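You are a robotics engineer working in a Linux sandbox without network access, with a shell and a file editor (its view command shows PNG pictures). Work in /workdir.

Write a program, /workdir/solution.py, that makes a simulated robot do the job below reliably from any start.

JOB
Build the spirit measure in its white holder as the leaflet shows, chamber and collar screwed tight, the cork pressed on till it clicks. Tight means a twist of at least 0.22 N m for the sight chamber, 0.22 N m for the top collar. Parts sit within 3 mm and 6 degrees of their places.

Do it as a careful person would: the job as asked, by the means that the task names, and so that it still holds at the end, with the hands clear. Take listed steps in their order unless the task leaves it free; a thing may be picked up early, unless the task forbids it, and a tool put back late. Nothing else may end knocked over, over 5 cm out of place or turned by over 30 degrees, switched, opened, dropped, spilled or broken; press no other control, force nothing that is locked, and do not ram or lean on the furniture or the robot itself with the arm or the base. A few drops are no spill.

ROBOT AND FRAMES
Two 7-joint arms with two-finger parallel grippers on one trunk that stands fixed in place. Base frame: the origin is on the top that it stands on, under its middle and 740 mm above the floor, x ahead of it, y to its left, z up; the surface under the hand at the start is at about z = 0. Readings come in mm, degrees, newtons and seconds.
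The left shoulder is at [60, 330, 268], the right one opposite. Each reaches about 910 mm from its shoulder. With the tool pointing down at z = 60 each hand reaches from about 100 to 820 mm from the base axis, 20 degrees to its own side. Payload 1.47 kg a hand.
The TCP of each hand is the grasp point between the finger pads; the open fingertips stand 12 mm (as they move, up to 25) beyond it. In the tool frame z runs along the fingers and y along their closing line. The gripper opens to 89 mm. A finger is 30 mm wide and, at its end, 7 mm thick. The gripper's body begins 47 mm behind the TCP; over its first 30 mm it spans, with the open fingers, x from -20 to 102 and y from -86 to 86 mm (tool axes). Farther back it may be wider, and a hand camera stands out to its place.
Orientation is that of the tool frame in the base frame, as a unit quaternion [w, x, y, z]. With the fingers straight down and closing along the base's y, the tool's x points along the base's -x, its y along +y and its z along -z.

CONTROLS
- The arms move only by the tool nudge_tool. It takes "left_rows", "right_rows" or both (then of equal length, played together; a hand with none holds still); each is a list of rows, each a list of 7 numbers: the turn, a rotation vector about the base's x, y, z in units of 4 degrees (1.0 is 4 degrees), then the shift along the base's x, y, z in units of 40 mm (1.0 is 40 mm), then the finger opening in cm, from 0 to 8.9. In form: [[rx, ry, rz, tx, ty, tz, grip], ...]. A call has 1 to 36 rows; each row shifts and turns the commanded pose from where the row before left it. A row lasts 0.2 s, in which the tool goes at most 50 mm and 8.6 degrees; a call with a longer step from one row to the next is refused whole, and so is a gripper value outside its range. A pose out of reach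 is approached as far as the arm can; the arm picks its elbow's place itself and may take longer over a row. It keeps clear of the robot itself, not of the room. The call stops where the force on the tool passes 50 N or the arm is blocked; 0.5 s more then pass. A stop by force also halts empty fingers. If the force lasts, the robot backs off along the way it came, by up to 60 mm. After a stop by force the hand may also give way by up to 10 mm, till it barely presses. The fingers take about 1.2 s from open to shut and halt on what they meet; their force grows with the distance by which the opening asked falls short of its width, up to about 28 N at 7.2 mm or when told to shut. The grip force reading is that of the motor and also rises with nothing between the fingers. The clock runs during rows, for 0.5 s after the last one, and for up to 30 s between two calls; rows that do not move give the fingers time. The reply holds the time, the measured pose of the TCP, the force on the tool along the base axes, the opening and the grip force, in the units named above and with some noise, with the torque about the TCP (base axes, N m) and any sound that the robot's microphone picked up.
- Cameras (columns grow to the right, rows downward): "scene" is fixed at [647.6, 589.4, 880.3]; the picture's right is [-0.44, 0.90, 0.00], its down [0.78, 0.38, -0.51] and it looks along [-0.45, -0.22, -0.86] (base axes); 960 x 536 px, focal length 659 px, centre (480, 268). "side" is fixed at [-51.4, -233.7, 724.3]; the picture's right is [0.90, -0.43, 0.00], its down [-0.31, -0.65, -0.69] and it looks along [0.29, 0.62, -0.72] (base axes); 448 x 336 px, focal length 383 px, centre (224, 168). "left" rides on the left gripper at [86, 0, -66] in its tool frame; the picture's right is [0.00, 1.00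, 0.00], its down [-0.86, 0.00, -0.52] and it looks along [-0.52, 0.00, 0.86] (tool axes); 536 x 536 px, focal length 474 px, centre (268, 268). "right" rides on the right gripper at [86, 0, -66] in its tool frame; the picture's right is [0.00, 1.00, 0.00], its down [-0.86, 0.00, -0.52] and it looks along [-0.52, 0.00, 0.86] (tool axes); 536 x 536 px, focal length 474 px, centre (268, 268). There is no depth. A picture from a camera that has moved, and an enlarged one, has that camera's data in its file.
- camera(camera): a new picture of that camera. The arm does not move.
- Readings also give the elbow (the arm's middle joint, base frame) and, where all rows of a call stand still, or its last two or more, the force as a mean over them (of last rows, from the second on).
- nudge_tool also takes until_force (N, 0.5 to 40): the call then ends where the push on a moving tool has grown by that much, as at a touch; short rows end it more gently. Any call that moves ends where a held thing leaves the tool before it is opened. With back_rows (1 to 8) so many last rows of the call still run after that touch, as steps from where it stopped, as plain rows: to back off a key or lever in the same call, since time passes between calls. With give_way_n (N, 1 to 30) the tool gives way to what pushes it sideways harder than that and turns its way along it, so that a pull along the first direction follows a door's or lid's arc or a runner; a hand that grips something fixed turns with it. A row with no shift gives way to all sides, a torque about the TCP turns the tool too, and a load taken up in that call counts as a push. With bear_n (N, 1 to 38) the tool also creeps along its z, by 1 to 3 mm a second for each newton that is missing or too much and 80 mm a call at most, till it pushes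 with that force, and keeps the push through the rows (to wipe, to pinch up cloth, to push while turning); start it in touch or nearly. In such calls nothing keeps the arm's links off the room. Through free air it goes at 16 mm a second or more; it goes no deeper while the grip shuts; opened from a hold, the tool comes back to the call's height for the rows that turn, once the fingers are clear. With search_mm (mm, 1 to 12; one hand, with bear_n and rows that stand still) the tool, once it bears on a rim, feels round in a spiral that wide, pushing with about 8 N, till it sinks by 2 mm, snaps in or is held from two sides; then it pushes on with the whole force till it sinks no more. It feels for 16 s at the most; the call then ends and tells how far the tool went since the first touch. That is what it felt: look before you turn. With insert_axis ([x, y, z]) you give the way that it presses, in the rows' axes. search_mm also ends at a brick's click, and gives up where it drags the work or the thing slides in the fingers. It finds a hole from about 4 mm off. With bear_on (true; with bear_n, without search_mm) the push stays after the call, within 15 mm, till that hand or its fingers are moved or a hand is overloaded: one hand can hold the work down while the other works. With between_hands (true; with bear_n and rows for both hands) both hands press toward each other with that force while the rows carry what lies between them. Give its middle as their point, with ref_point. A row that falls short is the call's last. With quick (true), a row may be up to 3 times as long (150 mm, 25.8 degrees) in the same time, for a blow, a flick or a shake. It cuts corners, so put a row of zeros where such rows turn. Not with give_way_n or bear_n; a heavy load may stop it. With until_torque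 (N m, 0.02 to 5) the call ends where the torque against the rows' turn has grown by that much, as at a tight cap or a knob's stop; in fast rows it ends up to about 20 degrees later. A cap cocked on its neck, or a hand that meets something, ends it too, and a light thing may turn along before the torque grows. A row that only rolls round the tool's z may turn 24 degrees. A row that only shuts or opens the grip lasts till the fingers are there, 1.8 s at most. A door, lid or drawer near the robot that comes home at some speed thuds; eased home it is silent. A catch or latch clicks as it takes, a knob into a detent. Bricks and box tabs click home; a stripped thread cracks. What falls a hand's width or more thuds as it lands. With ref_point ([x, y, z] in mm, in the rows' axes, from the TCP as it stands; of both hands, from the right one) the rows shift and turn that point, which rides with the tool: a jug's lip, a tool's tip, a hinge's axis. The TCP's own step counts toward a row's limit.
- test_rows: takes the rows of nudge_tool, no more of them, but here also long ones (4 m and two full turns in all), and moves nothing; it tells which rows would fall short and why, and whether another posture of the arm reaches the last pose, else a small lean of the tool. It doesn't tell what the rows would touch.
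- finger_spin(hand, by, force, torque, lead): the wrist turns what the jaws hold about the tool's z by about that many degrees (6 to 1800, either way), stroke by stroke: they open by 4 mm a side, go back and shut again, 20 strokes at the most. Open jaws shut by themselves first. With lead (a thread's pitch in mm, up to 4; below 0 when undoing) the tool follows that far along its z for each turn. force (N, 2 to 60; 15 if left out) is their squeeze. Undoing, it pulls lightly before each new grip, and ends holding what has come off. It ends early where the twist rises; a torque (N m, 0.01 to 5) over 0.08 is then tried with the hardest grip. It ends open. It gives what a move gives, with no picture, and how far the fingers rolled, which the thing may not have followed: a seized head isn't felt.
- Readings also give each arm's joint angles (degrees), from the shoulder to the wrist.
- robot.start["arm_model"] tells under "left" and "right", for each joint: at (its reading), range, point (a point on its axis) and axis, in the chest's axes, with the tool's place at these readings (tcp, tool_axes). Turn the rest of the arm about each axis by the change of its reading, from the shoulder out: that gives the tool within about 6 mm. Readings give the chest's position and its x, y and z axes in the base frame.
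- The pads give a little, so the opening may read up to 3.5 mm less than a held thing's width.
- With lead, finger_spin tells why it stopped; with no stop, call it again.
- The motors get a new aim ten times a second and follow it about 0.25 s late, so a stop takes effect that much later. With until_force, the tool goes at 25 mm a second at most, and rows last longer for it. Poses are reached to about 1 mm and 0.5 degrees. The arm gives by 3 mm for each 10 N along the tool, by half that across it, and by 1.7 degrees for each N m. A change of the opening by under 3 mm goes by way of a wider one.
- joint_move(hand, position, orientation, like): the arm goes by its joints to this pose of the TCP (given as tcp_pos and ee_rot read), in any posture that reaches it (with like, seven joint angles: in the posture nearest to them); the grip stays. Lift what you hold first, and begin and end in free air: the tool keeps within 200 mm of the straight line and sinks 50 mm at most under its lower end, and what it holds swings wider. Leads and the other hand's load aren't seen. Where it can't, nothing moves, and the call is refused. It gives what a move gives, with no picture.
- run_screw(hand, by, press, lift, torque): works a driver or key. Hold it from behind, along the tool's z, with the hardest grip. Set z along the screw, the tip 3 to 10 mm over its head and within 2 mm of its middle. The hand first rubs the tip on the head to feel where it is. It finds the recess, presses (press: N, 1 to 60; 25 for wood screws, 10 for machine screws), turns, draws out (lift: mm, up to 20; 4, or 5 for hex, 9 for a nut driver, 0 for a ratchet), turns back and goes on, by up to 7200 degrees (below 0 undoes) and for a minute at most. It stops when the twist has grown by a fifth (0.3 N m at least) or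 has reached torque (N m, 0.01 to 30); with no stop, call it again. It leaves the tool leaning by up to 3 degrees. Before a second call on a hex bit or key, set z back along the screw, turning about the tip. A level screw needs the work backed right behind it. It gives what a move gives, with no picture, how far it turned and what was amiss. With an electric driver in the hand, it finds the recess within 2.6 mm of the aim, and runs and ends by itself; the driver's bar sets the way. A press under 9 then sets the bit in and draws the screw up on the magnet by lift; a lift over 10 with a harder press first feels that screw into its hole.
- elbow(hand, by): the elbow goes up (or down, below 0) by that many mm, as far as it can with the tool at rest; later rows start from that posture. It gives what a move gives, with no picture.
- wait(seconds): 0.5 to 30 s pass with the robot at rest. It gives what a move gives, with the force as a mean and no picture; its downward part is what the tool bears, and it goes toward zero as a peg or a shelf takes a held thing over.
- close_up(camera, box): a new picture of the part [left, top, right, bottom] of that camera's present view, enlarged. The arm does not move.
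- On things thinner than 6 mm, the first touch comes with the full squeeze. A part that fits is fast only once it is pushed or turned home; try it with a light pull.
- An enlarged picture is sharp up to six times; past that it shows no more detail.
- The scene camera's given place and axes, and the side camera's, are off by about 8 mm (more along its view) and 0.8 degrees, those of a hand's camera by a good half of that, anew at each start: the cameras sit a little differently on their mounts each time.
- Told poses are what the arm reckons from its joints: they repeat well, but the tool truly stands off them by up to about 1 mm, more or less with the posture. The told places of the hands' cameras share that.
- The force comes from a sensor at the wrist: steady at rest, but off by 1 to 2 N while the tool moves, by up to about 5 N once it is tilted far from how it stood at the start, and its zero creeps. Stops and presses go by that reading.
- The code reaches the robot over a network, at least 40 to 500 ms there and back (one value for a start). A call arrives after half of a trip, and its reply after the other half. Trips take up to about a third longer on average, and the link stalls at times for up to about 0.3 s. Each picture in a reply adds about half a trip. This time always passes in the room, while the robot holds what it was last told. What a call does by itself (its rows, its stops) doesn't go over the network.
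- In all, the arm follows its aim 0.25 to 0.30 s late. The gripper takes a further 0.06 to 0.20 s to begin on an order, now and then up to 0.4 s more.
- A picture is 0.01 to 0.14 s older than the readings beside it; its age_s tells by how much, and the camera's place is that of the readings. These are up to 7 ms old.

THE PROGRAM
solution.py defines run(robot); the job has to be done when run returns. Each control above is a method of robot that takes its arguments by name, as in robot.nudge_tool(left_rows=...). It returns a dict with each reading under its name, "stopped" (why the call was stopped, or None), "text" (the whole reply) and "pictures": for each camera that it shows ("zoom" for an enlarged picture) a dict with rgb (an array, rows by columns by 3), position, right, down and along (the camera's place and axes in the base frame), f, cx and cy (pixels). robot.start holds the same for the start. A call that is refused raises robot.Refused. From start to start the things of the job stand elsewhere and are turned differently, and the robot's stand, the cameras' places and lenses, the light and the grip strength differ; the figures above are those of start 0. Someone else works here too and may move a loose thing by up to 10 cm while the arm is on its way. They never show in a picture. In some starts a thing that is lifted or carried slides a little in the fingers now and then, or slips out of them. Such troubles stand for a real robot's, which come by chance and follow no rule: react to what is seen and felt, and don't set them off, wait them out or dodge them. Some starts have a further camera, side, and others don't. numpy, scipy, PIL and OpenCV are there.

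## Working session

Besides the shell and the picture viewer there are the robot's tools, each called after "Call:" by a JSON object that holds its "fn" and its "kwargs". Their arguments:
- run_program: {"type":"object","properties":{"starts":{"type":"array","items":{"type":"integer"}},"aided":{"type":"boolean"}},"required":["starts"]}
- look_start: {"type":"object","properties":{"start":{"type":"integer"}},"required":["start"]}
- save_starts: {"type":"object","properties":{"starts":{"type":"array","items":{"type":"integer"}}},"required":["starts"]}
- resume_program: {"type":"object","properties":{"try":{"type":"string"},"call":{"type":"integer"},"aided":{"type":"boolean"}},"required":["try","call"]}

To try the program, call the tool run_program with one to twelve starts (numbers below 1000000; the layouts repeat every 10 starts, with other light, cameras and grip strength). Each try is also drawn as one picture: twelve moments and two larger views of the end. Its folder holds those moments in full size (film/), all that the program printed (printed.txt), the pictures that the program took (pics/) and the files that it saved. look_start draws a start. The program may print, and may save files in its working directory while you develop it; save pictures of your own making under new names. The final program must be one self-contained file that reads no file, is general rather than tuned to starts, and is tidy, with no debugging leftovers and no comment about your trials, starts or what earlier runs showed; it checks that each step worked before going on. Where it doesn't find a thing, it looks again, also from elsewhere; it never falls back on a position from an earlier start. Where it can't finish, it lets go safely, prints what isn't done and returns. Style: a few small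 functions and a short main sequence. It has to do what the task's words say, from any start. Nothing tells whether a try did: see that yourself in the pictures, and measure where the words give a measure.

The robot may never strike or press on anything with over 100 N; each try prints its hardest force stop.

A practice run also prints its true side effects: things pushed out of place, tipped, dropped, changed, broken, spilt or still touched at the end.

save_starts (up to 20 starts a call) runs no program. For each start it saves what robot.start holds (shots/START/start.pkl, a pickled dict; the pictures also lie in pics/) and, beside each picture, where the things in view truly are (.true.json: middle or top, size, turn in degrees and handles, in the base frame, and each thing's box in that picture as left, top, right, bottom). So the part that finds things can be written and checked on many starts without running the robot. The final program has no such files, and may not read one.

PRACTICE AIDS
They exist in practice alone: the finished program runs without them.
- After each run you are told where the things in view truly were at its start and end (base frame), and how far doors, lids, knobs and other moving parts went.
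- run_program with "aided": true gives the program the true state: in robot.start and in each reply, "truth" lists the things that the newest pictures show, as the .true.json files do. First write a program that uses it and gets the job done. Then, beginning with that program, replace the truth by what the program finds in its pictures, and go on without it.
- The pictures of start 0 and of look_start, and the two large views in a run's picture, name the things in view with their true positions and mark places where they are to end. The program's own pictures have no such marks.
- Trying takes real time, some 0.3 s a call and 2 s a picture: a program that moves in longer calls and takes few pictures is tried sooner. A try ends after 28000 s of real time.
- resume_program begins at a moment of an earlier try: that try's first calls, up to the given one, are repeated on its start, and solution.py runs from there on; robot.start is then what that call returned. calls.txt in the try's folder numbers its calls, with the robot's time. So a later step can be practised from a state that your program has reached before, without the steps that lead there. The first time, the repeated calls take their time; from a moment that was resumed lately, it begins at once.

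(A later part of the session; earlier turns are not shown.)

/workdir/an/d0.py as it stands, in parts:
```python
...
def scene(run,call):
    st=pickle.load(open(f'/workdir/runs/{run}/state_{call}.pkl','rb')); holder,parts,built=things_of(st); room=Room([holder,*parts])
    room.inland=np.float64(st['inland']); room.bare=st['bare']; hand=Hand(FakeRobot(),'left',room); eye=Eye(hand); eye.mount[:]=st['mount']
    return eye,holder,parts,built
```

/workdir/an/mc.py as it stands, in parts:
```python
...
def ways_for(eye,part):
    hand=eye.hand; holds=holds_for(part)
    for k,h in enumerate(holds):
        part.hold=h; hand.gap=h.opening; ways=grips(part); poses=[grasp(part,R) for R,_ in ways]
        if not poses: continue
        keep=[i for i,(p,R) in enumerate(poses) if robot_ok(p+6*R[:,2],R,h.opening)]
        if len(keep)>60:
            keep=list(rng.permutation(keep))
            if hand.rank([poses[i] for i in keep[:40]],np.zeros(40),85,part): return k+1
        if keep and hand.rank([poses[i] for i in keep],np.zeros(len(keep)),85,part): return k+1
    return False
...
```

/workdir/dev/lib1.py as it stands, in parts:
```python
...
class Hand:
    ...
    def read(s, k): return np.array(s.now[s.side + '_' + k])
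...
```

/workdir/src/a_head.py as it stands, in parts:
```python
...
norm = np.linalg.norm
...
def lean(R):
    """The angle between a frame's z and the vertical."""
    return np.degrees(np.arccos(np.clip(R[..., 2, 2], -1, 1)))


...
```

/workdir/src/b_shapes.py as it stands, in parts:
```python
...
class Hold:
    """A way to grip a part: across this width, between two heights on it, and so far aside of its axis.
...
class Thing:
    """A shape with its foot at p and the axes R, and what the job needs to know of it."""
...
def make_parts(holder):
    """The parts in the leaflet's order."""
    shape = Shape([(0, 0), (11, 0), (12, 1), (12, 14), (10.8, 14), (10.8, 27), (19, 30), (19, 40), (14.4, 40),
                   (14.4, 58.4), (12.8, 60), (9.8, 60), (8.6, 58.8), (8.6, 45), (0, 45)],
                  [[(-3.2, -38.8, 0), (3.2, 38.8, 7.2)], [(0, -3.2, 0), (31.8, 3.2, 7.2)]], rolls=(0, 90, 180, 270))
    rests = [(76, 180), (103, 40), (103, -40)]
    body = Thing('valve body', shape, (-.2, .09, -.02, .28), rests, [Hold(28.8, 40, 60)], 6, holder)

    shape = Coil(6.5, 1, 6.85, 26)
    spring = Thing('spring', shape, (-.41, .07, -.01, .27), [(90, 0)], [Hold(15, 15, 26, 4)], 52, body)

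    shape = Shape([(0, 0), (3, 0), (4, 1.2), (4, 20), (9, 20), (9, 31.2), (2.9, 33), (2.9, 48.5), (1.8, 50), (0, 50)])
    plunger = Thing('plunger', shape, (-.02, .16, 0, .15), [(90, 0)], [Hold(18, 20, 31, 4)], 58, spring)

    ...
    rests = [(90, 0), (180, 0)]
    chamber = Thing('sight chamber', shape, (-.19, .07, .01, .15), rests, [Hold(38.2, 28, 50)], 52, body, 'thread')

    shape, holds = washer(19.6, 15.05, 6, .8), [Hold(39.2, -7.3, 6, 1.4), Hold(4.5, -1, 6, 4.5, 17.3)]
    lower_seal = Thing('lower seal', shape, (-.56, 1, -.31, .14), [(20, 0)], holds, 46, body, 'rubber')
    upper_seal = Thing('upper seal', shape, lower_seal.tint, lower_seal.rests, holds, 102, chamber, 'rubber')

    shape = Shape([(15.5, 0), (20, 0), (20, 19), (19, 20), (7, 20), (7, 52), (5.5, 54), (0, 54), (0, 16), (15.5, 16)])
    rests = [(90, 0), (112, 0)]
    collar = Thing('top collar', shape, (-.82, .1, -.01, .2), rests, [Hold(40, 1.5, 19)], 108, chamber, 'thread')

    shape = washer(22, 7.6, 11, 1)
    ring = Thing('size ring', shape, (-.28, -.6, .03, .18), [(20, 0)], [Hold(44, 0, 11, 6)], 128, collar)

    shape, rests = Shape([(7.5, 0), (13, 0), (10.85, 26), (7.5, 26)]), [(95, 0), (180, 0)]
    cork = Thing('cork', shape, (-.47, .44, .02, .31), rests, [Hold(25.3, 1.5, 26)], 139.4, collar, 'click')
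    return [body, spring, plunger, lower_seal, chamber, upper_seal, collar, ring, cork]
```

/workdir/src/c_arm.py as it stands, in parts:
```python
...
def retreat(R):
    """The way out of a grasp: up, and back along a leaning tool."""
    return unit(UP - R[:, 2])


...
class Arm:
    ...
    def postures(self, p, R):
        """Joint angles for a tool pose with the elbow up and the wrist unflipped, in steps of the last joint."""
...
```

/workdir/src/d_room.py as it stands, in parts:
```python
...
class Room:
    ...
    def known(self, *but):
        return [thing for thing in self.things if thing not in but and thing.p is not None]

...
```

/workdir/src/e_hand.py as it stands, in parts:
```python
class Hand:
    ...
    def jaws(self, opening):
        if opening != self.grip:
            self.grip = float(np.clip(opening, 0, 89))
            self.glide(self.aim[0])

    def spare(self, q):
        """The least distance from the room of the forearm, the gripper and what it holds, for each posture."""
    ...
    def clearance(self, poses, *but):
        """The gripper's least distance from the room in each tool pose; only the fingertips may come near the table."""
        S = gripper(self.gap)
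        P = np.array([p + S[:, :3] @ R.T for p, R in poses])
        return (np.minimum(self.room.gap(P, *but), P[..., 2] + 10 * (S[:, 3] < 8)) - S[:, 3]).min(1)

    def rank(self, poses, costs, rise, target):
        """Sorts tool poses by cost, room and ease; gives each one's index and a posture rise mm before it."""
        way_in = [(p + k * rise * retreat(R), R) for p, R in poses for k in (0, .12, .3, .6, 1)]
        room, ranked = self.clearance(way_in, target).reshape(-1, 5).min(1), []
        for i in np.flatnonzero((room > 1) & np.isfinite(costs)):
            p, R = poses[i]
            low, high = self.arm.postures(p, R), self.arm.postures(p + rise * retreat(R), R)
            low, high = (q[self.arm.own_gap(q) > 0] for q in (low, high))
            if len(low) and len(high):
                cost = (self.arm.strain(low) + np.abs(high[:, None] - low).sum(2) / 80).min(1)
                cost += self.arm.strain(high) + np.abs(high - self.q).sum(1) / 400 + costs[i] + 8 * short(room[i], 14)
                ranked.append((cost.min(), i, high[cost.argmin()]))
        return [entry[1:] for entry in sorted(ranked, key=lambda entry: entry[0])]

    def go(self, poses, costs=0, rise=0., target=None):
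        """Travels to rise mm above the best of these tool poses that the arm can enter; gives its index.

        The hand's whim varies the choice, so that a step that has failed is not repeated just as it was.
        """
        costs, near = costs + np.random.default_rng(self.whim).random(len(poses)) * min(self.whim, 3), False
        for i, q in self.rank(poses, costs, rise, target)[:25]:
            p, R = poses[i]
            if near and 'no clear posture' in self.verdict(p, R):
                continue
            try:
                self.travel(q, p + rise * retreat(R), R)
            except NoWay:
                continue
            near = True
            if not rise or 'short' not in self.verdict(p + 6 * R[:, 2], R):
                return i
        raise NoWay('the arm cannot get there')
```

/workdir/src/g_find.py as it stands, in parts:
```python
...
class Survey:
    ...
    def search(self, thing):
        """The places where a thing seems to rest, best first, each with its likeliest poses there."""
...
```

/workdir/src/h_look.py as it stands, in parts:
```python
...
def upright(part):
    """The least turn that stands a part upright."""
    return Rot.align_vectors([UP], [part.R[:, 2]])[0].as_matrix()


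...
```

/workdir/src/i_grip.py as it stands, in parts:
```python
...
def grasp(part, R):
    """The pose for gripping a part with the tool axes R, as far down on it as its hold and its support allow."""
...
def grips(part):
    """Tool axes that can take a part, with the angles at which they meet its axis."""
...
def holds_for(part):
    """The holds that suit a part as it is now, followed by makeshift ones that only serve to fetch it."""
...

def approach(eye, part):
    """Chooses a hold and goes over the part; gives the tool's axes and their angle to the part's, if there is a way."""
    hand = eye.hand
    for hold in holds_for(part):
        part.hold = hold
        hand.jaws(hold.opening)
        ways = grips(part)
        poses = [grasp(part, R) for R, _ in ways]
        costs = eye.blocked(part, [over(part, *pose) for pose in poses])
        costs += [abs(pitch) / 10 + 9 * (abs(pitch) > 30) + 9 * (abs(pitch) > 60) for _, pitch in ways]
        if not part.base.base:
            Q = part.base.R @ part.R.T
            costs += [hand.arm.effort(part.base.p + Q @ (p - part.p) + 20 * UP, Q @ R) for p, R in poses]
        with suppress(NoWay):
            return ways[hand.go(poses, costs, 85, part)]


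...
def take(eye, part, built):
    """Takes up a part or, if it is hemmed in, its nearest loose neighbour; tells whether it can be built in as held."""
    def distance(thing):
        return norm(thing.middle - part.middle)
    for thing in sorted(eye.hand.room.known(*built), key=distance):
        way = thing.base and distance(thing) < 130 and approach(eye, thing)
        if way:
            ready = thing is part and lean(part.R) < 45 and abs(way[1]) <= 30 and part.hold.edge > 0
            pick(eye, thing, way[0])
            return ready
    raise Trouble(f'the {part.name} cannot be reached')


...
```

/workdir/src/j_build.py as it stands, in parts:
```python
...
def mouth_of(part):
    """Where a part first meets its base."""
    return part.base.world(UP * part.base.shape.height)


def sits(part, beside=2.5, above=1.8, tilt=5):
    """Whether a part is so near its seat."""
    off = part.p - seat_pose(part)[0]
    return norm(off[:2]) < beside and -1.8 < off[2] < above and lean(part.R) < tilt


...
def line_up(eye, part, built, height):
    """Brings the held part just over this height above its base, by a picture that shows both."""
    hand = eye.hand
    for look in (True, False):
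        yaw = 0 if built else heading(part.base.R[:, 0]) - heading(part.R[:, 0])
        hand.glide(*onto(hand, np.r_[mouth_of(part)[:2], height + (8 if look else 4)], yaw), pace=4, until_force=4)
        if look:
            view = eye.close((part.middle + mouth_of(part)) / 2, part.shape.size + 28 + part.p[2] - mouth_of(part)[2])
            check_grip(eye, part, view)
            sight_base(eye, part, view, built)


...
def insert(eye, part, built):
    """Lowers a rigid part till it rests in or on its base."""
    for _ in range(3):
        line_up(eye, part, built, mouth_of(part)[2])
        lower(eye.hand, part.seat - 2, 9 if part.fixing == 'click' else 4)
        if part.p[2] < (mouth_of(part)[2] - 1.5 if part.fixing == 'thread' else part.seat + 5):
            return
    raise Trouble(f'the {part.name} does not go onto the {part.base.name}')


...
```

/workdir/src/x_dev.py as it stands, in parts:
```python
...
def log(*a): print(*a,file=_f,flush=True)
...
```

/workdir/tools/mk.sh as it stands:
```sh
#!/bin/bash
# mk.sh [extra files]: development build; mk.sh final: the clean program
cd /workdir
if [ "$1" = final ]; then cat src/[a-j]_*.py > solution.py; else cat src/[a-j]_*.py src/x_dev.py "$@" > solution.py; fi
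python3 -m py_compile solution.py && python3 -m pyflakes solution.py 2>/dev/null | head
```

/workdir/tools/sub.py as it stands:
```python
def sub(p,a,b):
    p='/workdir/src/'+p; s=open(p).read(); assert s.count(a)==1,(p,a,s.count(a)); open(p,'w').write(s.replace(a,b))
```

```bash
cd /workdir; cat an/s0.py | head -20; cat > an/stuck.py <<'E'
exec(open('/workdir/an/d0.py').read())
def best(eye,part):
    hand=eye.hand
    for k,h in enumerate(holds_for(part)):
        part.hold=h; hand.gap=h.opening; ways=grips(part); poses=[grasp(part,R) for R,_ in ways]
        if not poses: continue
        way_in=[(p+k*85*retreat(R),R) for p,R in poses for k in (0,.12,.3,.6,1)]
        room=hand.clearance(way_in,part).reshape(-1,5).min(1)
        out=[]
        for i in np.argsort(-room)[:12]:
            p,R=poses[i]; lo,hi=hand.arm.postures(p,R),hand.arm.postures(p+85*retreat(R),R)
            out.append((round(room[i],1),int(ways[i][1]),int(180-lean(R)),len(lo),len(hi),round(hand.spare(hi).max(),0) if len(hi) else None))
        print(' hold',k,h.width,h.ends,h.edge,[tuple(float(x) if x is not None else None for x in o) for o in out[:7]])
for run,call,name in (('049_start156',846,'top collar'),('049_start159',None,'plunger')):
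    if call is None: call=int(re.findall(r'^ADD plunger call (\d+)',open(f'runs/{run}/log.txt',errors='ignore').read(),re.M)[2])
    eye,holder,parts,built=scene(run,call); part=next(p for p in parts if p.name==name)
    print(run,call,part.p,part.R[:,2].round(2),part.floor); best(eye,part)
E
tools/mk.sh; OMP_NUM_THREADS=1 python3 an/stuck.py
```

```text
import pickle,glob,sys,time
exec(''.join(open(f).read() for f in sorted(glob.glob('/workdir/src/[a-j]_*.py'))))
np.set_printoptions(precision=2,suppress=True,linewidth=200)
NAMES={'valve body':'valve body','spring':'valve spring','plunger':'plunger','lower seal':'chamber seal','upper seal':'chamber seal','sight chamber':'sight chamber','top collar':'top collar','size ring':'size ring','cork':'bottle cork'}
class FH:
    def __init__(s,gap): s.gap=gap
    def stands(s,p,R): s.p,s.R=p,R
def load(s):
    D=pickle.load(open(f'/workdir/runs/018_start{s}/survey.pkl','rb')); mount=np.zeros(6)
    views=[View(d[0],FH(d[2]),mount) for d in D]; T={}
    for d in D:
        for t in d[1]: T[(t['name'],tuple(t['centre']))]=t
    return views,list(T.values())
049_start156 846 [474.34 440.72  25.78] [-0.79 -0.49 -0.37] 0.0
 hold 0 40 False 1 [(-21.9, -58.0, 53.0, 47.0, 12.0, -0.0), (-27.2, 75.0, 36.0, 40.0, 40.0, 23.0), (-27.2, -75.0, 36.0, 32.0, 40.0, 20.0), (-32.2, 90.0, 21.0, 67.0, 34.0, 26.0), (-32.2, -90.0, 21.0, 59.0, 30.0, 26.0), (-36.1, 103.0, 8.0, 33.0, 15.0, 20.0), (-36.1, -103.0, 8.0, 25.0, 15.0, 20.0)]
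 hold 1 54.0 True 1 [(-34.6, 90.0, 59.0, 14.0, 9.0, 17.0), (-34.6, 90.0, 60.0, 14.0, 9.0, -17.0), (-34.8, 90.0, 45.0, 12.0, 3.0, 19.0), (-34.8, 90.0, 44.0, 12.0, 3.0, 22.0), (-37.1, 90.0, 15.0, 25.0, 5.0, 6.0), (-37.1, 90.0, 14.0, 25.0, 5.0, 6.0), (-38.7, 90.0, 30.0, 14.0, 2.0, 22.0)]
 hold 2 54.0 True -1 [(-30.2, 90.0, 45.0, 14.0, 4.0, 15.0), (-30.2, 90.0, 44.0, 14.0, 4.0, 17.0), (-32.6, 90.0, 30.0, 16.0, 2.0, 21.0), (-32.6, 90.0, 30.0, 16.0, 2.0, 21.0), (-33.6, 90.0, 60.0, 17.0, 10.0, -23.0), (-33.6, 90.0, 59.0, 17.0, 10.0, 12.0), (-35.6, 90.0, 15.0, 26.0, 6.0, 20.0)]
049_start159 340 [347.52 733.27  10.32] [ 0.25 -0.97 -0.04] 0.0
 hold 0 18 False 1 [(-2.1, -58.0, 34.0, 41.0, 4.0, 18.0), (-2.1, 44.0, 48.0, 9.0, 2.0, 14.0), (-2.2, 75.0, 17.0, 41.0, 10.0, 21.0), (-2.2, -75.0, 17.0, 41.0, 10.0, 21.0), (-5.6, -90.0, 2.0, 36.0, 17.0, 22.0), (-5.6, 90.0, 2.0, 36.0, 17.0, 22.0), (-6.2, -103.0, 10.0, 32.0, 21.0, 22.0)]
 hold 1 50.0 True 1 [(-0.9, 90.0, 30.0, 56.0, 3.0, 21.0), (-0.9, 90.0, 30.0, 63.0, 3.0, 21.0), (-3.5, 90.0, 0.0, 36.0, 18.0, 24.0), (-3.5, 90.0, 0.0, 33.0, 18.0, 24.0), (-3.7, 90.0, 15.0, 43.0, 11.0, 23.0), (-3.7, 90.0, 14.0, 45.0, 11.0, 23.0), (-5.5, 90.0, 14.0, 26.0, 22.0, 23.0)]
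 hold 2 50.0 True -1 [(-3.5, 90.0, 0.0, 33.0, 18.0, 24.0), (-3.5, 90.0, 0.0, 36.0, 18.0, 24.0), (-5.9, 90.0, 14.0, 26.0, 22.0, 23.0), (-7.3, 90.0, 15.0, 43.0, 7.0, 23.0), (-7.3, 90.0, 14.0, 44.0, 7.0, 23.0), (-7.5, 90.0, 30.0, 63.0, 0.0, None), (-7.5, 90.0, 30.0, 57.0, 0.0, None)]
```

```bash
cd /workdir; cp -r src old/src_v8; python3 - <<'E'
exec(open('/workdir/tools/sub.py').read())
sub('b_shapes.py',"rests = [(76, 180), (103, 40), (103, -40)]","rests = [(76, 180), (103, 40), (103, -40), (109, 0), (116, 90), (116, -90)]")
sub('b_shapes.py',"""    rests = [(90, 0), (112, 0)]
    collar = Thing('top collar', shape, (-.82, .1, -.01, .2), rests, [Hold(40, 1.5, 19)], 108, chamber, 'thread')""",
"""    rests, holds = [(90, 0), (112, 0)], [Hold(40, 1.5, 19), Hold(14, 35, 54, edge=-1)]
    collar = Thing('top collar', shape, (-.82, .1, -.01, .2), rests, holds, 108, chamber, 'thread')""")
sub('j_build.py',"return norm(off[:2]) < beside and -1.8 < off[2] < above and lean(part.R) < tilt","return norm(off[:2]) < beside and -min(beside, above, 4) < off[2] < above and lean(part.R) < tilt")
E
OMP_NUM_THREADS=1 python3 an/stuck.py | head -5; grep -a -E "LOWER|does not go" runs/049_*/log.txt | awk '{print}' | cut -c1-150 | grep -a -v -E " -?0\.[0-9]$" | head -40
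```

```text
049_start156 846 [474.34 440.72  25.78] [-0.79 -0.49 -0.37] 0.0
 hold 0 40 False 1 [(-21.9, -58.0, 53.0, 47.0, 12.0, -0.0), (-27.2, 75.0, 36.0, 40.0, 40.0, 23.0), (-27.2, -75.0, 36.0, 32.0, 40.0, 20.0), (-32.2, 90.0, 21.0, 67.0, 34.0, 26.0), (-32.2, -90.0, 21.0, 59.0, 30.0, 26.0), (-36.1, 103.0, 8.0, 33.0, 15.0, 20.0), (-36.1, -103.0, 8.0, 25.0, 15.0, 20.0)]
 hold 1 14 False -1 [(-5.3, 75.0, 36.0, 38.0, 50.0, 17.0), (-5.3, -75.0, 36.0, 30.0, 50.0, 17.0), (-8.3, -90.0, 21.0, 40.0, 32.0, 20.0), (-8.3, 90.0, 21.0, 48.0, 38.0, 20.0), (-13.3, 103.0, 8.0, 31.0, 20.0, 21.0), (-13.3, -103.0, 8.0, 24.0, 18.0, 21.0), (-15.3, -116.0, 4.0, 18.0, 0.0, None)]
 hold 2 54.0 True 1 [(-34.6, 90.0, 59.0, 14.0, 9.0, 17.0), (-34.6, 90.0, 60.0, 14.0, 9.0, -17.0), (-34.8, 90.0, 45.0, 12.0, 3.0, 19.0), (-34.8, 90.0, 44.0, 12.0, 3.0, 22.0), (-37.1, 90.0, 15.0, 25.0, 5.0, 6.0), (-37.1, 90.0, 14.0, 25.0, 5.0, 6.0), (-38.7, 90.0, 30.0, 14.0, 2.0, 22.0)]
 hold 3 54.0 True -1 [(-30.2, 90.0, 45.0, 14.0, 4.0, 15.0), (-30.2, 90.0, 44.0, 14.0, 4.0, 17.0), (-32.6, 90.0, 30.0, 16.0, 2.0, 21.0), (-32.6, 90.0, 30.0, 16.0, 2.0, 21.0), (-33.6, 90.0, 60.0, 17.0, 10.0, -23.0), (-33.6, 90.0, 59.0, 17.0, 10.0, 12.0), (-35.6, 90.0, 15.0, 26.0, 6.0, 20.0)]
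runs/049_start153/log.txt:  LOWER valve body [0.2 0. ] [0.5 0. ] 12.8
runs/049_start153/log.txt:  LOWER sight chamber [0.2 0. ] [0.1 0.1] 9.0
runs/049_start153/log.txt:  LOWER top collar [0.3 0.2] [ 0.4 -0.1] 9.6
runs/049_start156/log.txt:  LOWER spring [0.1 0.1] [-0.5 -0.1] 5.5
runs/049_start156/log.txt:  LOWER spring [ 0.5 -0.5] [ 0.5 -0.3] 5.4
runs/049_start156/log.txt:  LOWER spring [0.  0.5] [0.2 0.5] 5.3
runs/049_start156/log.txt:  TROUBLE in put_on: the spring does not go onto the valve body
runs/049_start156/log.txt:  TROUBLE in add: the spring does not go onto the valve body
runs/049_start156/log.txt:  LOWER sight chamber [-0.4  0.2] [0.3 0.3] 9.4
runs/049_start158/log.txt:  LOWER sight chamber [0.3 0. ] [0.3 0. ] 9.1
runs/049_start158/log.txt:  LOWER top collar [-0.1  0. ] [-0.   0.1] 9.4
```

```bash
cd /workdir; python3 - <<'E'
exec(open('/workdir/tools/sub.py').read())
sub('j_build.py',"""        if part.p[2] < (mouth_of(part)[2] - 1.5 if part.fixing == 'thread' else part.seat + 5):""",
"""        mouth = mouth_of(part)[2]
        if part.p[2] < (mouth - 1.5 if part.fixing == 'thread' else (mouth + part.seat) / 2):""")
sub('j_build.py',"""    hand = eye.hand
    hand.jaws(part.hold.opening)
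    part.R = upright(part) @ part.R
""","""    hand, part.hold, part.R = eye.hand, part.holds[0], upright(part) @ part.R
    hand.jaws(part.hold.opening)
""")
sub('e_hand.py',"def rank(self, poses, costs, rise, target):","def rank(self, poses, costs, rise, target, margin):")
sub('e_hand.py',"(room > 1) & np.isfinite(costs)","(room > margin) & np.isfinite(costs)")
sub('e_hand.py',"def go(self, poses, costs=0, rise=0., target=None):","def go(self, poses, costs=0, rise=0., target=None, margin=1):")
sub('e_hand.py',"self.rank(poses, costs, rise, target)[:25]","self.rank(poses, costs, rise, target, margin)[:25]")
sub('i_grip.py',"def approach(eye, part):","def approach(eye, part, margin):")
sub('i_grip.py',"return ways[hand.go(poses, costs, 85, part)]","return ways[hand.go(poses, costs, 85, part, margin)]")
sub('i_grip.py','''    """Takes up a part or, if it is hemmed in, its nearest loose neighbour; tells whether it can be built in as held."""
    def distance(thing):
        return norm(thing.middle - part.middle)
    for thing in sorted(eye.hand.room.known(*built), key=distance):
        way = thing.base and distance(thing) < 130 and approach(eye, thing)
''','''    """Takes up a part or, if it is hemmed in, a loose neighbour; tells whether the part can be built in as held.

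    As a last resort the fingers feel their way in where the chart promises no room.
    """
    def distance(thing):
        return norm(thing.middle - part.middle)
    near = [thing for thing in eye.hand.room.known(*built) if thing.base and distance(thing) < 130]
    for thing, margin in [*product(sorted(near, key=distance), [1]), (part, -9)]:
        way = approach(eye, thing, margin)
''')
E
sed -i 's/85,part): return/85,part,1): return/g' an/mc.py; tools/mk.sh; cat an/reg.py; cat an/lost2.py
```

```text
exec(open('/workdir/an/d0.py').read())
runs=sorted(r.split('/')[-1] for p in sys.argv[2:] for r in glob.glob('/workdir/runs/'+p))[int(sys.argv[1])::2]
for run in runs:
    if not surveys(run): continue
    f=surveys(run)[0]; D=pickle.load(open(f,'rb')); st=state_after(run,num(f))
    if not st or st['things'][0][0] is None: continue
    holder,parts,built=things_of(st); V=[mkview(d,np.zeros(6)) for d in D['views']]; t0=time.time()
    sv=Survey([(v,v.shades) for v in V],BASE); pl=sv.search(holder); line=f'{run[-3:]} hold {pl[0][1]:.2f}/{pl[1][1]:.2f}'+(' WRONG' if norm(pl[0][0][:2]-holder.p[:2])>8 else '')
    for v in V: v.mount[:]=st['mount']
    sv.chart(); sv.learn(holder)
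    for part in sorted(parts,key=lambda part:-abs(part.tint[1])-part.shape.size/1000):
        pl=sv.search(part); tr=[t for t in D['truth'] if t['name']==NAMES[part.name]]
        if not tr: line+=' notruth'; continue
        d=[min(norm(np.subtract(t['centre'][:2],p[0][:2])) for t in tr) for p in pl]
        j=next((j for j in range(len(d)) if d[j]<14),None); wrong=next((p for p,x in zip(pl,d) if x>30),(0,-9))
        if j is None: line+=' %s MISSED'%part.name; continue
        part.p,part.R=pl[j][2][0]; sv.learn(part)
        line+=' %s %.2f/%.2f%s%s'%(part.name.split()[-1][:4],pl[j][1],wrong[1],' RANK%d'%j if j else '',' LEAN%d'%lean(part.R) if lean(part.R)>1 else '')+(' Z%d'%part.p[2] if part.p[2]!=(18 if 'seal' in part.name else 0) else '')
    print(line.replace('0.','.'),'%.0fs'%(time.time()-t0),flush=True)
exec(open('/workdir/an/lost.py').read())
def build_survey(run,f,call,name):
    D=pickle.load(open(f,'rb')); D0=pickle.load(open(surveys(run)[0],'rb')); st=pickle.load(open(f'/workdir/runs/{run}/state_{call}.pkl','rb'))
    holder,parts,built=things_of(st); V=[mkview(d) for d in D['views']]; V0=[mkview(d) for d in D0['views']]; pairs=[]
    for v in V:
        v0=min(V0,key=lambda w:norm(w.at-v.at)); pairs.append((v,v0.shades if norm(v0.at-v.at)<3 else v.shades))
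    sv=Survey(pairs,BASE); part=next(p for p in parts if p.name==name); sv.learn(holder,*[p for p in parts if p is not part and p.p is not None])
    return sv,part,truth_of(D,name,built),sum(a.shades is not b for a,b in pairs),holder,parts
def centre(t): return t.world((t.shape.rims.max(0)+t.shape.rims.min(0))/2)
def show(part,places,t):
    out=[]
    for spot,score,poses in places[:3]:
        e=[]
        for part.p,part.R in poses: e.append(f'{norm(centre(part)-t["centre"]):.0f}/{lean(part.R):.0f}')
        out.append(f'{score:.2f}:'+(','.join(e) if min(float(x.split("/")[0]) for x in e)<25 else 'x'))
    return ' | '.join(out)
if sys.argv[0].endswith('lost2.py'):
  for n,(run,f,name,call) in enumerate(cases(sys.argv[1])):
    if n%2!=int(sys.argv[2]): continue
    sv,part,t,k,_,_=build_survey(run,f,call,name); t0=time.time(); a=show(part,sv.search(part),t); t1=time.time()
    b=""
    print(run[-3:],name,'tilt',t['tilt'],'refs',k,f' REST {a} ({t1-t0:.0f}s)',flush=True)
```

```bash
cd /workdir; export OMP_NUM_THREADS=1; (timeout 520 python3 an/reg.py 0 '047*' '048*' > /tmp/r0.txt 2>&1 &) ; timeout 520 python3 an/reg.py 1 '047*' '048*' > /tmp/r1.txt 2>&1; sleep 5; cat /tmp/r0.txt /tmp/r1.txt
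```

```text
136 hold .35/.22 seal .57/.04 seal .57/.04 ring .42/.09 cork .42/.25 plun .49/.32 body .34/.24 coll .49/.21 cham .41/.19 spri .25/.22 Z6 34s
138 hold .41/.23 seal .57/.04 seal .56/.04 ring .40/.06 cork .44/.25 plun .43/.27 body .35/.23 coll .45/.22 cham .38/.22 spri .35/.20 35s
140 hold .32/.20 seal .59/.04 seal .58/.04 LEAN19 Z16 ring .40/.07 cork .44/.25 plun .49/.31 body .38/.23 coll .48/.19 cham .38/.19 spri .30/.21 35s
142 hold .31/.20 seal .58/.03 seal .58/-.00 ring .34/.05 LEAN19 Z7 cork .44/.26 plun .50/.28 body .34/.24 coll .47/.20 cham .37/.19 spri .31/.22 38s
144 hold .40/.27 seal .58/.06 seal .54/.06 ring .36/.07 LEAN19 Z7 cork .43/.28 plun .47/.29 body .33/.25 coll .49/.17 cham .40/.19 spri .35/.23 40s
146 hold .39/.25 seal .56/.05 seal .55/.05 ring .37/.09 LEAN19 Z7 cork .40/.25 plun .49/.31 body .34/.24 coll .50/.19 cham .42/.20 spri .27/.20 Z6 37s
137 hold .38/.24 seal .56/.03 seal .54/.03 ring .36/.06 LEAN19 Z7 cork .41/.26 plun .51/.29 body .35/.23 coll .50/.19 cham .39/.19 spri .31/.23 LEAN90 Z7 34s
139 hold .43/.28 seal .58/.03 seal .57/.02 Z10 ring .49/.03 cork .45/.26 plun .34/.26 body .38/.26 coll .48/.20 cham .40/.21 spri .32/.22 35s
141 hold .41/.25 seal .58/.03 seal .57/.03 ring .36/.05 LEAN19 Z7 cork .42/.26 plun .49/.27 body .34/.24 coll .54/.24 cham .41/.20 spri .28/.25 33s
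143 hold .37/.22 seal .53/.07 seal .51/.07 ring .41/.06 cork .40/.26 plun .32/.26 body .34/.24 coll .46/.18 cham .39/.20 spri .32/.21 41s
145 hold .42/.28 seal .55/.07 seal .52/.06 ring .33/.09 LEAN19 Z7 cork .45/.26 plun .51/.27 body .37/.24 coll .47/.19 cham .39/.22 spri .32/.22 33s
147 hold .37/.22 WRONG seal .56/.02 seal .53/.03 ring .34/.07 LEAN19 Z7 cork .37/.26 plun .45/.31 body .34/.22 coll .49/.21 cham .38/.19 spri .30/.20 LEAN90 Z7 37s
```

```bash
cd /workdir; export OMP_NUM_THREADS=1; grep -a -E "holder|MOUNT" runs/048_start147/log.txt | cut -c1-220 | head; (timeout 500 python3 an/lost2.py '049_start15[57]' 0 > /tmp/r0.txt 2>&1 &) ; timeout 500 python3 an/lost2.py '049_start15[57]' 1 > /tmp/r1.txt 2>&1; sleep 8; cat /tmp/r0.txt /tmp/r1.txt
```

```text
LOCATE holder call 2 t=4 real=2
  SEARCH holder [(0.37, 296, 398, 0), (0.22, 296, 418, 0), (0.22, 296, 378, 0), (0.19, 42, 334, 0)]
  FIT find_holder[0.69,0.66,0.69,0.66] holder v1 m=0.69 p=[304.  399.9   0. ] d=[8.  1.9 0. ] lean=0.0 yaw=0 
  MOUNT [  -0.  363. -195.  -23.   81.  -33.]
  FIT sight_base holder v27 m=0.70 p=[304.2 401.    0.1] d=[0.3 1.1 0.1] lean=0.3 yaw=0 
LOCATE holder call 230 t=406 real=464
155 valve body tilt 116 refs 11  REST 0.50:5/0,1/116,14/103,18/103,10/103 | 0.46:21/103,24/0,8/116,15/116,19/116 | 0.39:29/0,12/116,11/116,17/103,24/103 (12s)
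157 valve body tilt 116 refs 11  REST 0.50:2/116,11/0,12/103,13/116,13/103 | 0.38:38/0,21/116,26/109,26/103,26/76 | 0.37:21/0,26/103,19/116,26/116,25/103 (13s)
```

```bash
cd /workdir; for f in runs/0[34]*/log.txt; do grep -a -m1 -E "FIT find_holder" $f | sed 's/.*find_holder//' | awk '{print}' | sed 's/ holder v1//' ; done | python3 -c "
import sys,re,numpy as np
R=[]
for l in sys.stdin:
    m=float(re.search(r'm=([\d.]+)',l)[1]); d=np.array(re.search(r'd=\[(.*?)\]',l)[1].split(),float); R.append((np.hypot(*d[:2]),m,l[:24]))
R.sort(reverse=True); print(len(R)); print(R[:10]); print(sorted(r[1] for r in R)[:10])"
```

```text
73
[(np.float64(11.833849753989611), 0.68, '[0.68,0.64,0.68,0.64] m='), (np.float64(10.316006979447039), 0.67, '[0.67,0.3,0.67,0.64] m=0'), (np.float64(10.220078277586722), 0.69, '[0.68,0.65,0.69,0.65] m='), (np.float64(9.808669634563088), 0.7, '[0.56,0.67,0.67,0.7] m=0'), (np.float64(9.035485598461214), 0.71, '[0.66,0.69,0.71,0.68] m='), (np.float64(8.886506625215558), 0.7, '[0.7,0.66,0.7,0.66] m=0.'), (np.float64(8.222530024268686), 0.69, '[0.69,0.66,0.69,0.66] m='), (np.float64(8.013114251026252), 0.7, '[0.7,0.66,0.7,0.66] m=0.'), (np.float64(8.013114251026252), 0.7, '[0.7,0.66,0.7,0.66] m=0.'), (np.float64(7.907591289387685), 0.7, '[0.7,0.66,0.7] m=0.70 p=')]
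[0.61, 0.64, 0.66, 0.67, 0.67, 0.67, 0.67, 0.68, 0.68, 0.68]
```

```bash
cd /workdir; tools/mk.sh final; awk 'length>120' solution.py; wc -l solution.py
```

```text
1390 solution.py
```

Call:
{"fn": "run_program", "kwargs": {"starts": [200,201,202,203,204,205], "aided": false}}

```text
start 200: the program ran to its end; ended at 1382 s after 753 calls; force stops 0; side effects: none; picture: runs/050_start200/film.png
truly, at the start (base frame, mm): valve body middle [121.0, 202.0, 30.0], turned -70.0 degrees; valve spring middle [196.0, 595.0, 13.0], turned -118.0 degrees; plunger middle [147.0, 558.0, 25.0], turned 119.0 degrees; chamber seal middle [318.0, 580.0, 21.0], turned -3.0 degrees; chamber seal middle [314.0, 500.0, 21.0], turned -3.0 degrees; size ring middle [389.0, 370.0, 6.0], turned -146.0 degrees; sight chamber middle [221.0, 296.0, 34.0], turned -58.0 degrees; top collar middle [97.0, 79.0, 27.0], turned 56.0 degrees; bottle cork middle [216.0, 356.0, 13.0], turned -73.0 degrees; linen organiser middle [152.0, 860.0, 18.0], turned -180.0 degrees; shaker leaflet middle [559.0, -230.0, 133.0], turned -90.0 degrees; shaker mat middle [255.0, -15.0, 3.0], turned -90.0 degrees; measure leaflet middle [611.0, 313.0, 133.0], turned -89.0 degrees; small shaker middle [250.0, -203.0, 68.0], turned -90.0 degrees; divider middle [380.0, 695.0, 34.0], turned 180.0 degrees; divider rest middle [380.0, 695.0, 10.0], turned 180.0 degrees
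truly, at the end (base frame, mm): valve body middle [312.0, 350.0, 36.0], turned -89.0 degrees; chamber seal middle [305.0, 349.0, 49.0], turned -48.0 degrees; chamber seal middle [305.0, 349.0, 105.0], turned -138.0 degrees; size ring middle [305.0, 350.0, 134.0], turned 169.0 degrees; sight chamber middle [305.0, 350.0, 86.0], turned -35.0 degrees; top collar middle [305.0, 350.0, 135.0], turned 4.0 degrees; bottle cork middle [305.0, 350.0, 153.0], turned -118.0 degrees; drying board middle [356.0, 537.0, 16.0], turned -93.0 degrees; measure leaflet middle [611.0, 313.0, 133.0], turned -89.0 degrees; grip block middle [335.0, -430.0, 61.0], turned -90.0 degrees; mixing ball middle [335.0, -508.0, 26.0], turned 0.0 degrees; shaker tray middle [285.0, -430.0, 7.0], turned -90.0 degrees; divider middle [380.0, 695.0, 34.0], turned 180.0 degrees; neck seal middle [335.0, -352.0, 9.0], turned 0.0 degrees; divider rest middle [380.0, 695.0, 10.0], turned 180.0 degrees
Setback: the valve body is no longer where it was
Setback: the upper seal is not seen in the fingers
Setback: the upper seal is not seen in the fingers
Setback: the upper seal is not seen in the fingers
Setback: the upper seal is not seen in the fingers
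Setback: the upper seal is not seen in the fingers
Setback: the upper seal is not seen in the fingers
Setback: the upper seal is not seen in the fingers

start 201: the program ran to its end; ended at 672 s after 310 calls; force stops 0; side effects: none; picture: runs/050_start201/film.png
truly, at the start (base frame, mm): valve body middle [99.0, 578.0, 30.0], turned -36.0 degrees; valve spring middle [357.0, 609.0, 13.0], turned -84.0 degrees; plunger middle [362.0, 548.0, 25.0], turned 141.0 degrees; chamber seal middle [214.0, 677.0, 21.0], turned 0.0 degrees; chamber seal middle [214.0, 597.0, 21.0], turned 0.0 degrees; size ring middle [192.0, 466.0, 6.0], turned 9.0 degrees; sight chamber middle [308.0, 305.0, 34.0], turned -45.0 degrees; top collar middle [228.0, 280.0, 27.0], turned 27.0 degrees; bottle cork middle [336.0, 214.0, 13.0], turned -36.0 degrees; small shaker middle [250.0, -103.0, 68.0], turned -90.0 degrees; shaker mat middle [255.0, 85.0, 3.0], turned -90.0 degrees; shaker leaflet middle [559.0, -130.0, 133.0], turned -90.0 degrees; drying board middle [254.0, 637.0, 16.0], turned -90.0 degrees; linen organiser middle [152.0, 960.0, 18.0], turned -180.0 degrees; neck seal middle [335.0, -252.0, 9.0], turned 0.0 degrees; divider middle [380.0, 795.0, 34.0], turned 180.0 degrees
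truly, at the end (base frame, mm): valve body middle [311.0, 450.0, 36.0], turned -89.0 degrees; valve spring middle [305.0, 449.0, 65.0], turned -97.0 degrees; plunger middle [305.0, 450.0, 83.0], turned 128.0 degrees; chamber seal middle [305.0, 449.0, 105.0], turned -45.0 degrees; chamber seal middle [305.0, 450.0, 49.0], turned -29.0 degrees; size ring middle [305.0, 449.0, 134.0], turned -6.0 degrees; sight chamber middle [305.0, 449.0, 86.0], turned -24.0 degrees; top collar middle [305.0, 449.0, 135.0], turned 64.0 degrees; bottle cork middle [305.0, 449.0, 153.0], turned 9.0 degrees; measure leaflet middle [522.0, 441.0, 133.0], turned -94.0 degrees; drying board middle [254.0, 637.0, 16.0], turned -90.0 degrees; grip block middle [335.0, -330.0, 61.0], turned -90.0 degrees; mixing ball middle [335.0, -408.0, 26.0], turned 0.0 degrees; divider middle [380.0, 795.0, 34.0], turned 180.0 degrees; shaker tray middle [285.0, -330.0, 7.0], turned -90.0 degrees; divider rest middle [380.0, 795.0, 10.0], turned 180.0 degrees

start 202: the program ran to its end; ended at 692 s after 315 calls; force stops 0; side effects: none; picture: runs/050_start202/film.png
truly, at the start (base frame, mm): valve body middle [369.0, 421.0, 30.0], turned 53.0 degrees; valve spring middle [417.0, 565.0, 13.0], turned 12.0 degrees; plunger middle [209.0, 464.0, 25.0], turned 100.0 degrees; chamber seal middle [235.0, 632.0, 21.0], turned -1.0 degrees; chamber seal middle [234.0, 552.0, 21.0], turned -1.0 degrees; size ring middle [151.0, 455.0, 6.0], turned 135.0 degrees; sight chamber middle [395.0, 173.0, 34.0], turned 94.0 degrees; top collar middle [252.0, 317.0, 27.0], turned 144.0 degrees; bottle cork middle [232.0, 257.0, 13.0], turned -166.0 degrees; shaker leaflet middle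 [559.0, -180.0, 133.0], turned -90.0 degrees; shaker mat middle [255.0, 35.0, 3.0], turned -90.0 degrees; measure leaflet middle [572.0, 340.0, 133.0], turned -87.0 degrees; small shaker middle [250.0, -153.0, 68.0], turned -90.0 degrees; linen organiser middle [152.0, 910.0, 18.0], turned -180.0 degrees; drying board middle [274.0, 591.0, 16.0], turned -91.0 degrees; divider middle [380.0, 745.0, 34.0], turned 180.0 degrees
truly, at the end (base frame, mm): valve body middle [311.0, 400.0, 36.0], turned -89.0 degrees; valve spring middle [305.0, 400.0, 65.0], turned 6.0 degrees; plunger middle [305.0, 400.0, 83.0], turned 72.0 degrees; chamber seal middle [305.0, 400.0, 49.0], turned -44.0 degrees; chamber seal middle [304.0, 400.0, 105.0], turned -44.0 degrees; size ring middle [304.0, 400.0, 134.0], turned 105.0 degrees; sight chamber middle [305.0, 400.0, 86.0], turned 130.0 degrees; top collar middle [305.0, 400.0, 135.0], turned 150.0 degrees; bottle cork middle [305.0, 400.0, 153.0], turned -136.0 degrees; measure leaflet middle [572.0, 340.0, 133.0], turned -87.0 degrees; drying board middle [274.0, 591.0, 16.0], turned -91.0 degrees; grip block middle [335.0, -380.0, 61.0], turned -90.0 degrees; mixing ball middle [335.0, -458.0, 26.0], turned 0.0 degrees; shaker tray middle [285.0, -380.0, 7.0], turned -90.0 degrees; divider middle [380.0, 745.0, 34.0], turned 180.0 degrees; divider rest middle [380.0, 745.0, 10.0], turned 180.0 degrees

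start 203: the program ran to its end; ended at 719 s after 321 calls; force stops 0; side effects: none; picture: runs/050_start203/film.png
truly, at the start (base frame, mm): valve body middle [371.0, 240.0, 30.0], turned -103.0 degrees; valve spring middle [232.0, 281.0, 13.0], turned 61.0 degrees; plunger middle [366.0, 477.0, 25.0], turned 156.0 degrees; chamber seal middle [222.0, 433.0, 21.0], turned 1.0 degrees; chamber seal middle [224.0, 353.0, 21.0], turned 1.0 degrees; size ring middle [159.0, 109.0, 6.0], turned -174.0 degrees; sight chamber middle [176.0, -11.0, 34.0], turned -133.0 degrees; top collar middle [37.0, 179.0, 27.0], turned -21.0 degrees; bottle cork middle [223.0, 229.0, 13.0], turned -46.0 degrees; measure leaflet middle [578.0, 154.0, 133.0], turned -96.0 degrees; drying board middle [263.0, 393.0, 16.0], turned -89.0 degrees; divider middle [380.0, 545.0, 34.0], turned 180.0 degrees; divider rest middle [380.0, 545.0, 10.0], turned 180.0 degrees; straw cup middle [513.0, 550.0, 35.0], turned 0.0 degrees; shaker mat middle [255.0, -165.0, 3.0], turned -90.0 degrees; linen organiser middle [152.0, 710.0, 18.0], turned -180.0 degrees
truly, at the end (base frame, mm): valve body middle [312.0, 200.0, 36.0], turned -89.0 degrees; valve spring middle [304.0, 200.0, 65.0], turned 46.0 degrees; plunger middle [303.0, 201.0, 83.0], turned 115.0 degrees; chamber seal middle [305.0, 200.0, 105.0], turned -33.0 degrees; chamber seal middle [306.0, 200.0, 49.0], turned -26.0 degrees; size ring middle [306.0, 200.0, 134.0], turned -130.0 degrees; sight chamber middle [305.0, 200.0, 86.0], turned -100.0 degrees; top collar middle [305.0, 200.0, 135.0], turned -18.0 degrees; bottle cork middle [305.0, 200.0, 153.0], turned -1.0 degrees; measure leaflet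 middle [578.0, 154.0, 133.0], turned -96.0 degrees; grip block middle [335.0, -580.0, 61.0], turned -90.0 degrees; drying board middle [263.0, 393.0, 16.0], turned -89.0 degrees; neck seal middle [335.0, -502.0, 9.0], turned 0.0 degrees; small shaker middle [250.0, -353.0, 68.0], turned -90.0 degrees; mixing ball middle [335.0, -658.0, 26.0], turned 0.0 degrees; shaker tray middle [285.0, -580.0, 7.0], turned -90.0 degrees

start 204: the program ran to its end; ended at 815 s after 381 calls; force stops 0; side effects: none; picture: runs/050_start204/film.png
truly, at the start (base frame, mm): valve body middle [94.0, 223.0, 30.0], turned 82.0 degrees; valve spring middle [225.0, 561.0, 13.0], turned -162.0 degrees; plunger middle [364.0, 549.0, 25.0], turned -43.0 degrees; chamber seal middle [306.0, 497.0, 21.0], turned 8.0 degrees; chamber seal middle [318.0, 418.0, 21.0], turned 8.0 degrees; size ring middle [425.0, 280.0, 6.0], turned 66.0 degrees; sight chamber middle [368.0, 191.0, 34.0], turned 141.0 degrees; top collar middle [249.0, 122.0, 27.0], turned 150.0 degrees; bottle cork middle [208.0, 301.0, 13.0], turned -6.0 degrees; linen organiser middle [152.0, 810.0, 18.0], turned -180.0 degrees; shaker leaflet middle [559.0, -280.0, 133.0], turned -90.0 degrees; measure leaflet middle [593.0, 321.0, 133.0], turned -91.0 degrees; shaker mat middle [255.0, -65.0, 3.0], turned -90.0 degrees; divider middle [380.0, 645.0, 34.0], turned 180.0 degrees; small shaker middle [250.0, -253.0, 68.0], turned -90.0 degrees; divider rest middle [380.0, 645.0, 10.0], turned 180.0 degrees
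truly, at the end (base frame, mm): valve body middle [311.0, 300.0, 36.0], turned -89.0 degrees; valve spring middle [305.0, 300.0, 65.0], turned 140.0 degrees; plunger middle [305.0, 301.0, 83.0], turned -86.0 degrees; chamber seal middle [305.0, 301.0, 105.0], turned 37.0 degrees; chamber seal middle [305.0, 300.0, 49.0], turned -21.0 degrees; size ring middle [305.0, 299.0, 134.0], turned 96.0 degrees; sight chamber middle [305.0, 300.0, 86.0], turned 162.0 degrees; top collar middle [305.0, 300.0, 135.0], turned 168.0 degrees; bottle cork middle [305.0, 300.0, 153.0], turned 24.0 degrees; drying board middle [352.0, 463.0, 16.0], turned -82.0 degrees; measure leaflet middle [593.0, 321.0, 133.0], turned -91.0 degrees; grip block middle [335.0, -480.0, 61.0], turned -90.0 degrees; mixing ball middle [335.0, -558.0, 26.0], turned 0.0 degrees; shaker tray middle [285.0, -480.0, 7.0], turned -90.0 degrees; neck seal middle [335.0, -402.0, 9.0], turned 0.0 degrees; shaker mat middle [255.0, -65.0, 3.0], turned -90.0 degrees
Setback: the sight chamber is no longer where it was

start 205: the program ran to its end; ended at 726 s after 315 calls; force stops 0; side effects: none; picture: runs/050_start205/film.png
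truly, at the start (base frame, mm): valve body middle [137.0, 519.0, 30.0], turned -98.0 degrees; valve spring middle [363.0, 798.0, 13.0], turned 42.0 degrees; plunger middle [356.0, 554.0, 25.0], turned -173.0 degrees; chamber seal middle [182.0, 737.0, 21.0], turned 1.0 degrees; chamber seal middle [183.0, 658.0, 21.0], turned 1.0 degrees; size ring middle [55.0, 780.0, 6.0], turned 16.0 degrees; sight chamber middle [341.0, 468.0, 34.0], turned -158.0 degrees; top collar middle [17.0, 547.0, 27.0], turned -166.0 degrees; bottle cork middle [344.0, 303.0, 13.0], turned -99.0 degrees; shaker leaflet middle [509.0, -30.0, 133.0], turned -90.0 degrees; small shaker middle [200.0, -3.0, 68.0], turned -90.0 degrees; neck seal middle [285.0, -152.0, 9.0], turned 0.0 degrees; shaker mat middle [205.0, 185.0, 3.0], turned -90.0 degrees; drying board middle [222.0, 698.0, 16.0], turned -89.0 degrees; grip block middle [285.0, -230.0, 61.0], turned -90.0 degrees; shaker tray middle [235.0, -230.0, 7.0], turned -90.0 degrees
truly, at the end (base frame, mm): valve body middle [262.0, 550.0, 36.0], turned -89.0 degrees; valve spring middle [255.0, 550.0, 65.0], turned 43.0 degrees; plunger middle [256.0, 550.0, 83.0], turned -154.0 degrees; chamber seal middle [255.0, 551.0, 105.0], turned 1.0 degrees; chamber seal middle [255.0, 551.0, 49.0], turned -11.0 degrees; size ring middle [256.0, 550.0, 134.0], turned -28.0 degrees; sight chamber middle [255.0, 550.0, 86.0], turned -136.0 degrees; top collar middle [255.0, 550.0, 135.0], turned 138.0 degrees; bottle cork middle [255.0, 550.0, 153.0], turned -46.0 degrees; drying board middle [222.0, 698.0, 16.0], turned -89.0 degrees; measure leaflet middle [510.0, 439.0, 133.0], turned -84.0 degrees; divider middle [330.0, 895.0, 34.0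], turned 180.0 degrees; mixing ball middle [285.0, -308.0, 26.0], turned 0.0 degrees; divider rest middle [330.0, 895.0, 10.0], turned 180.0 degrees; grip block middle [285.0, -230.0, 61.0], turned -90.0 degrees
```

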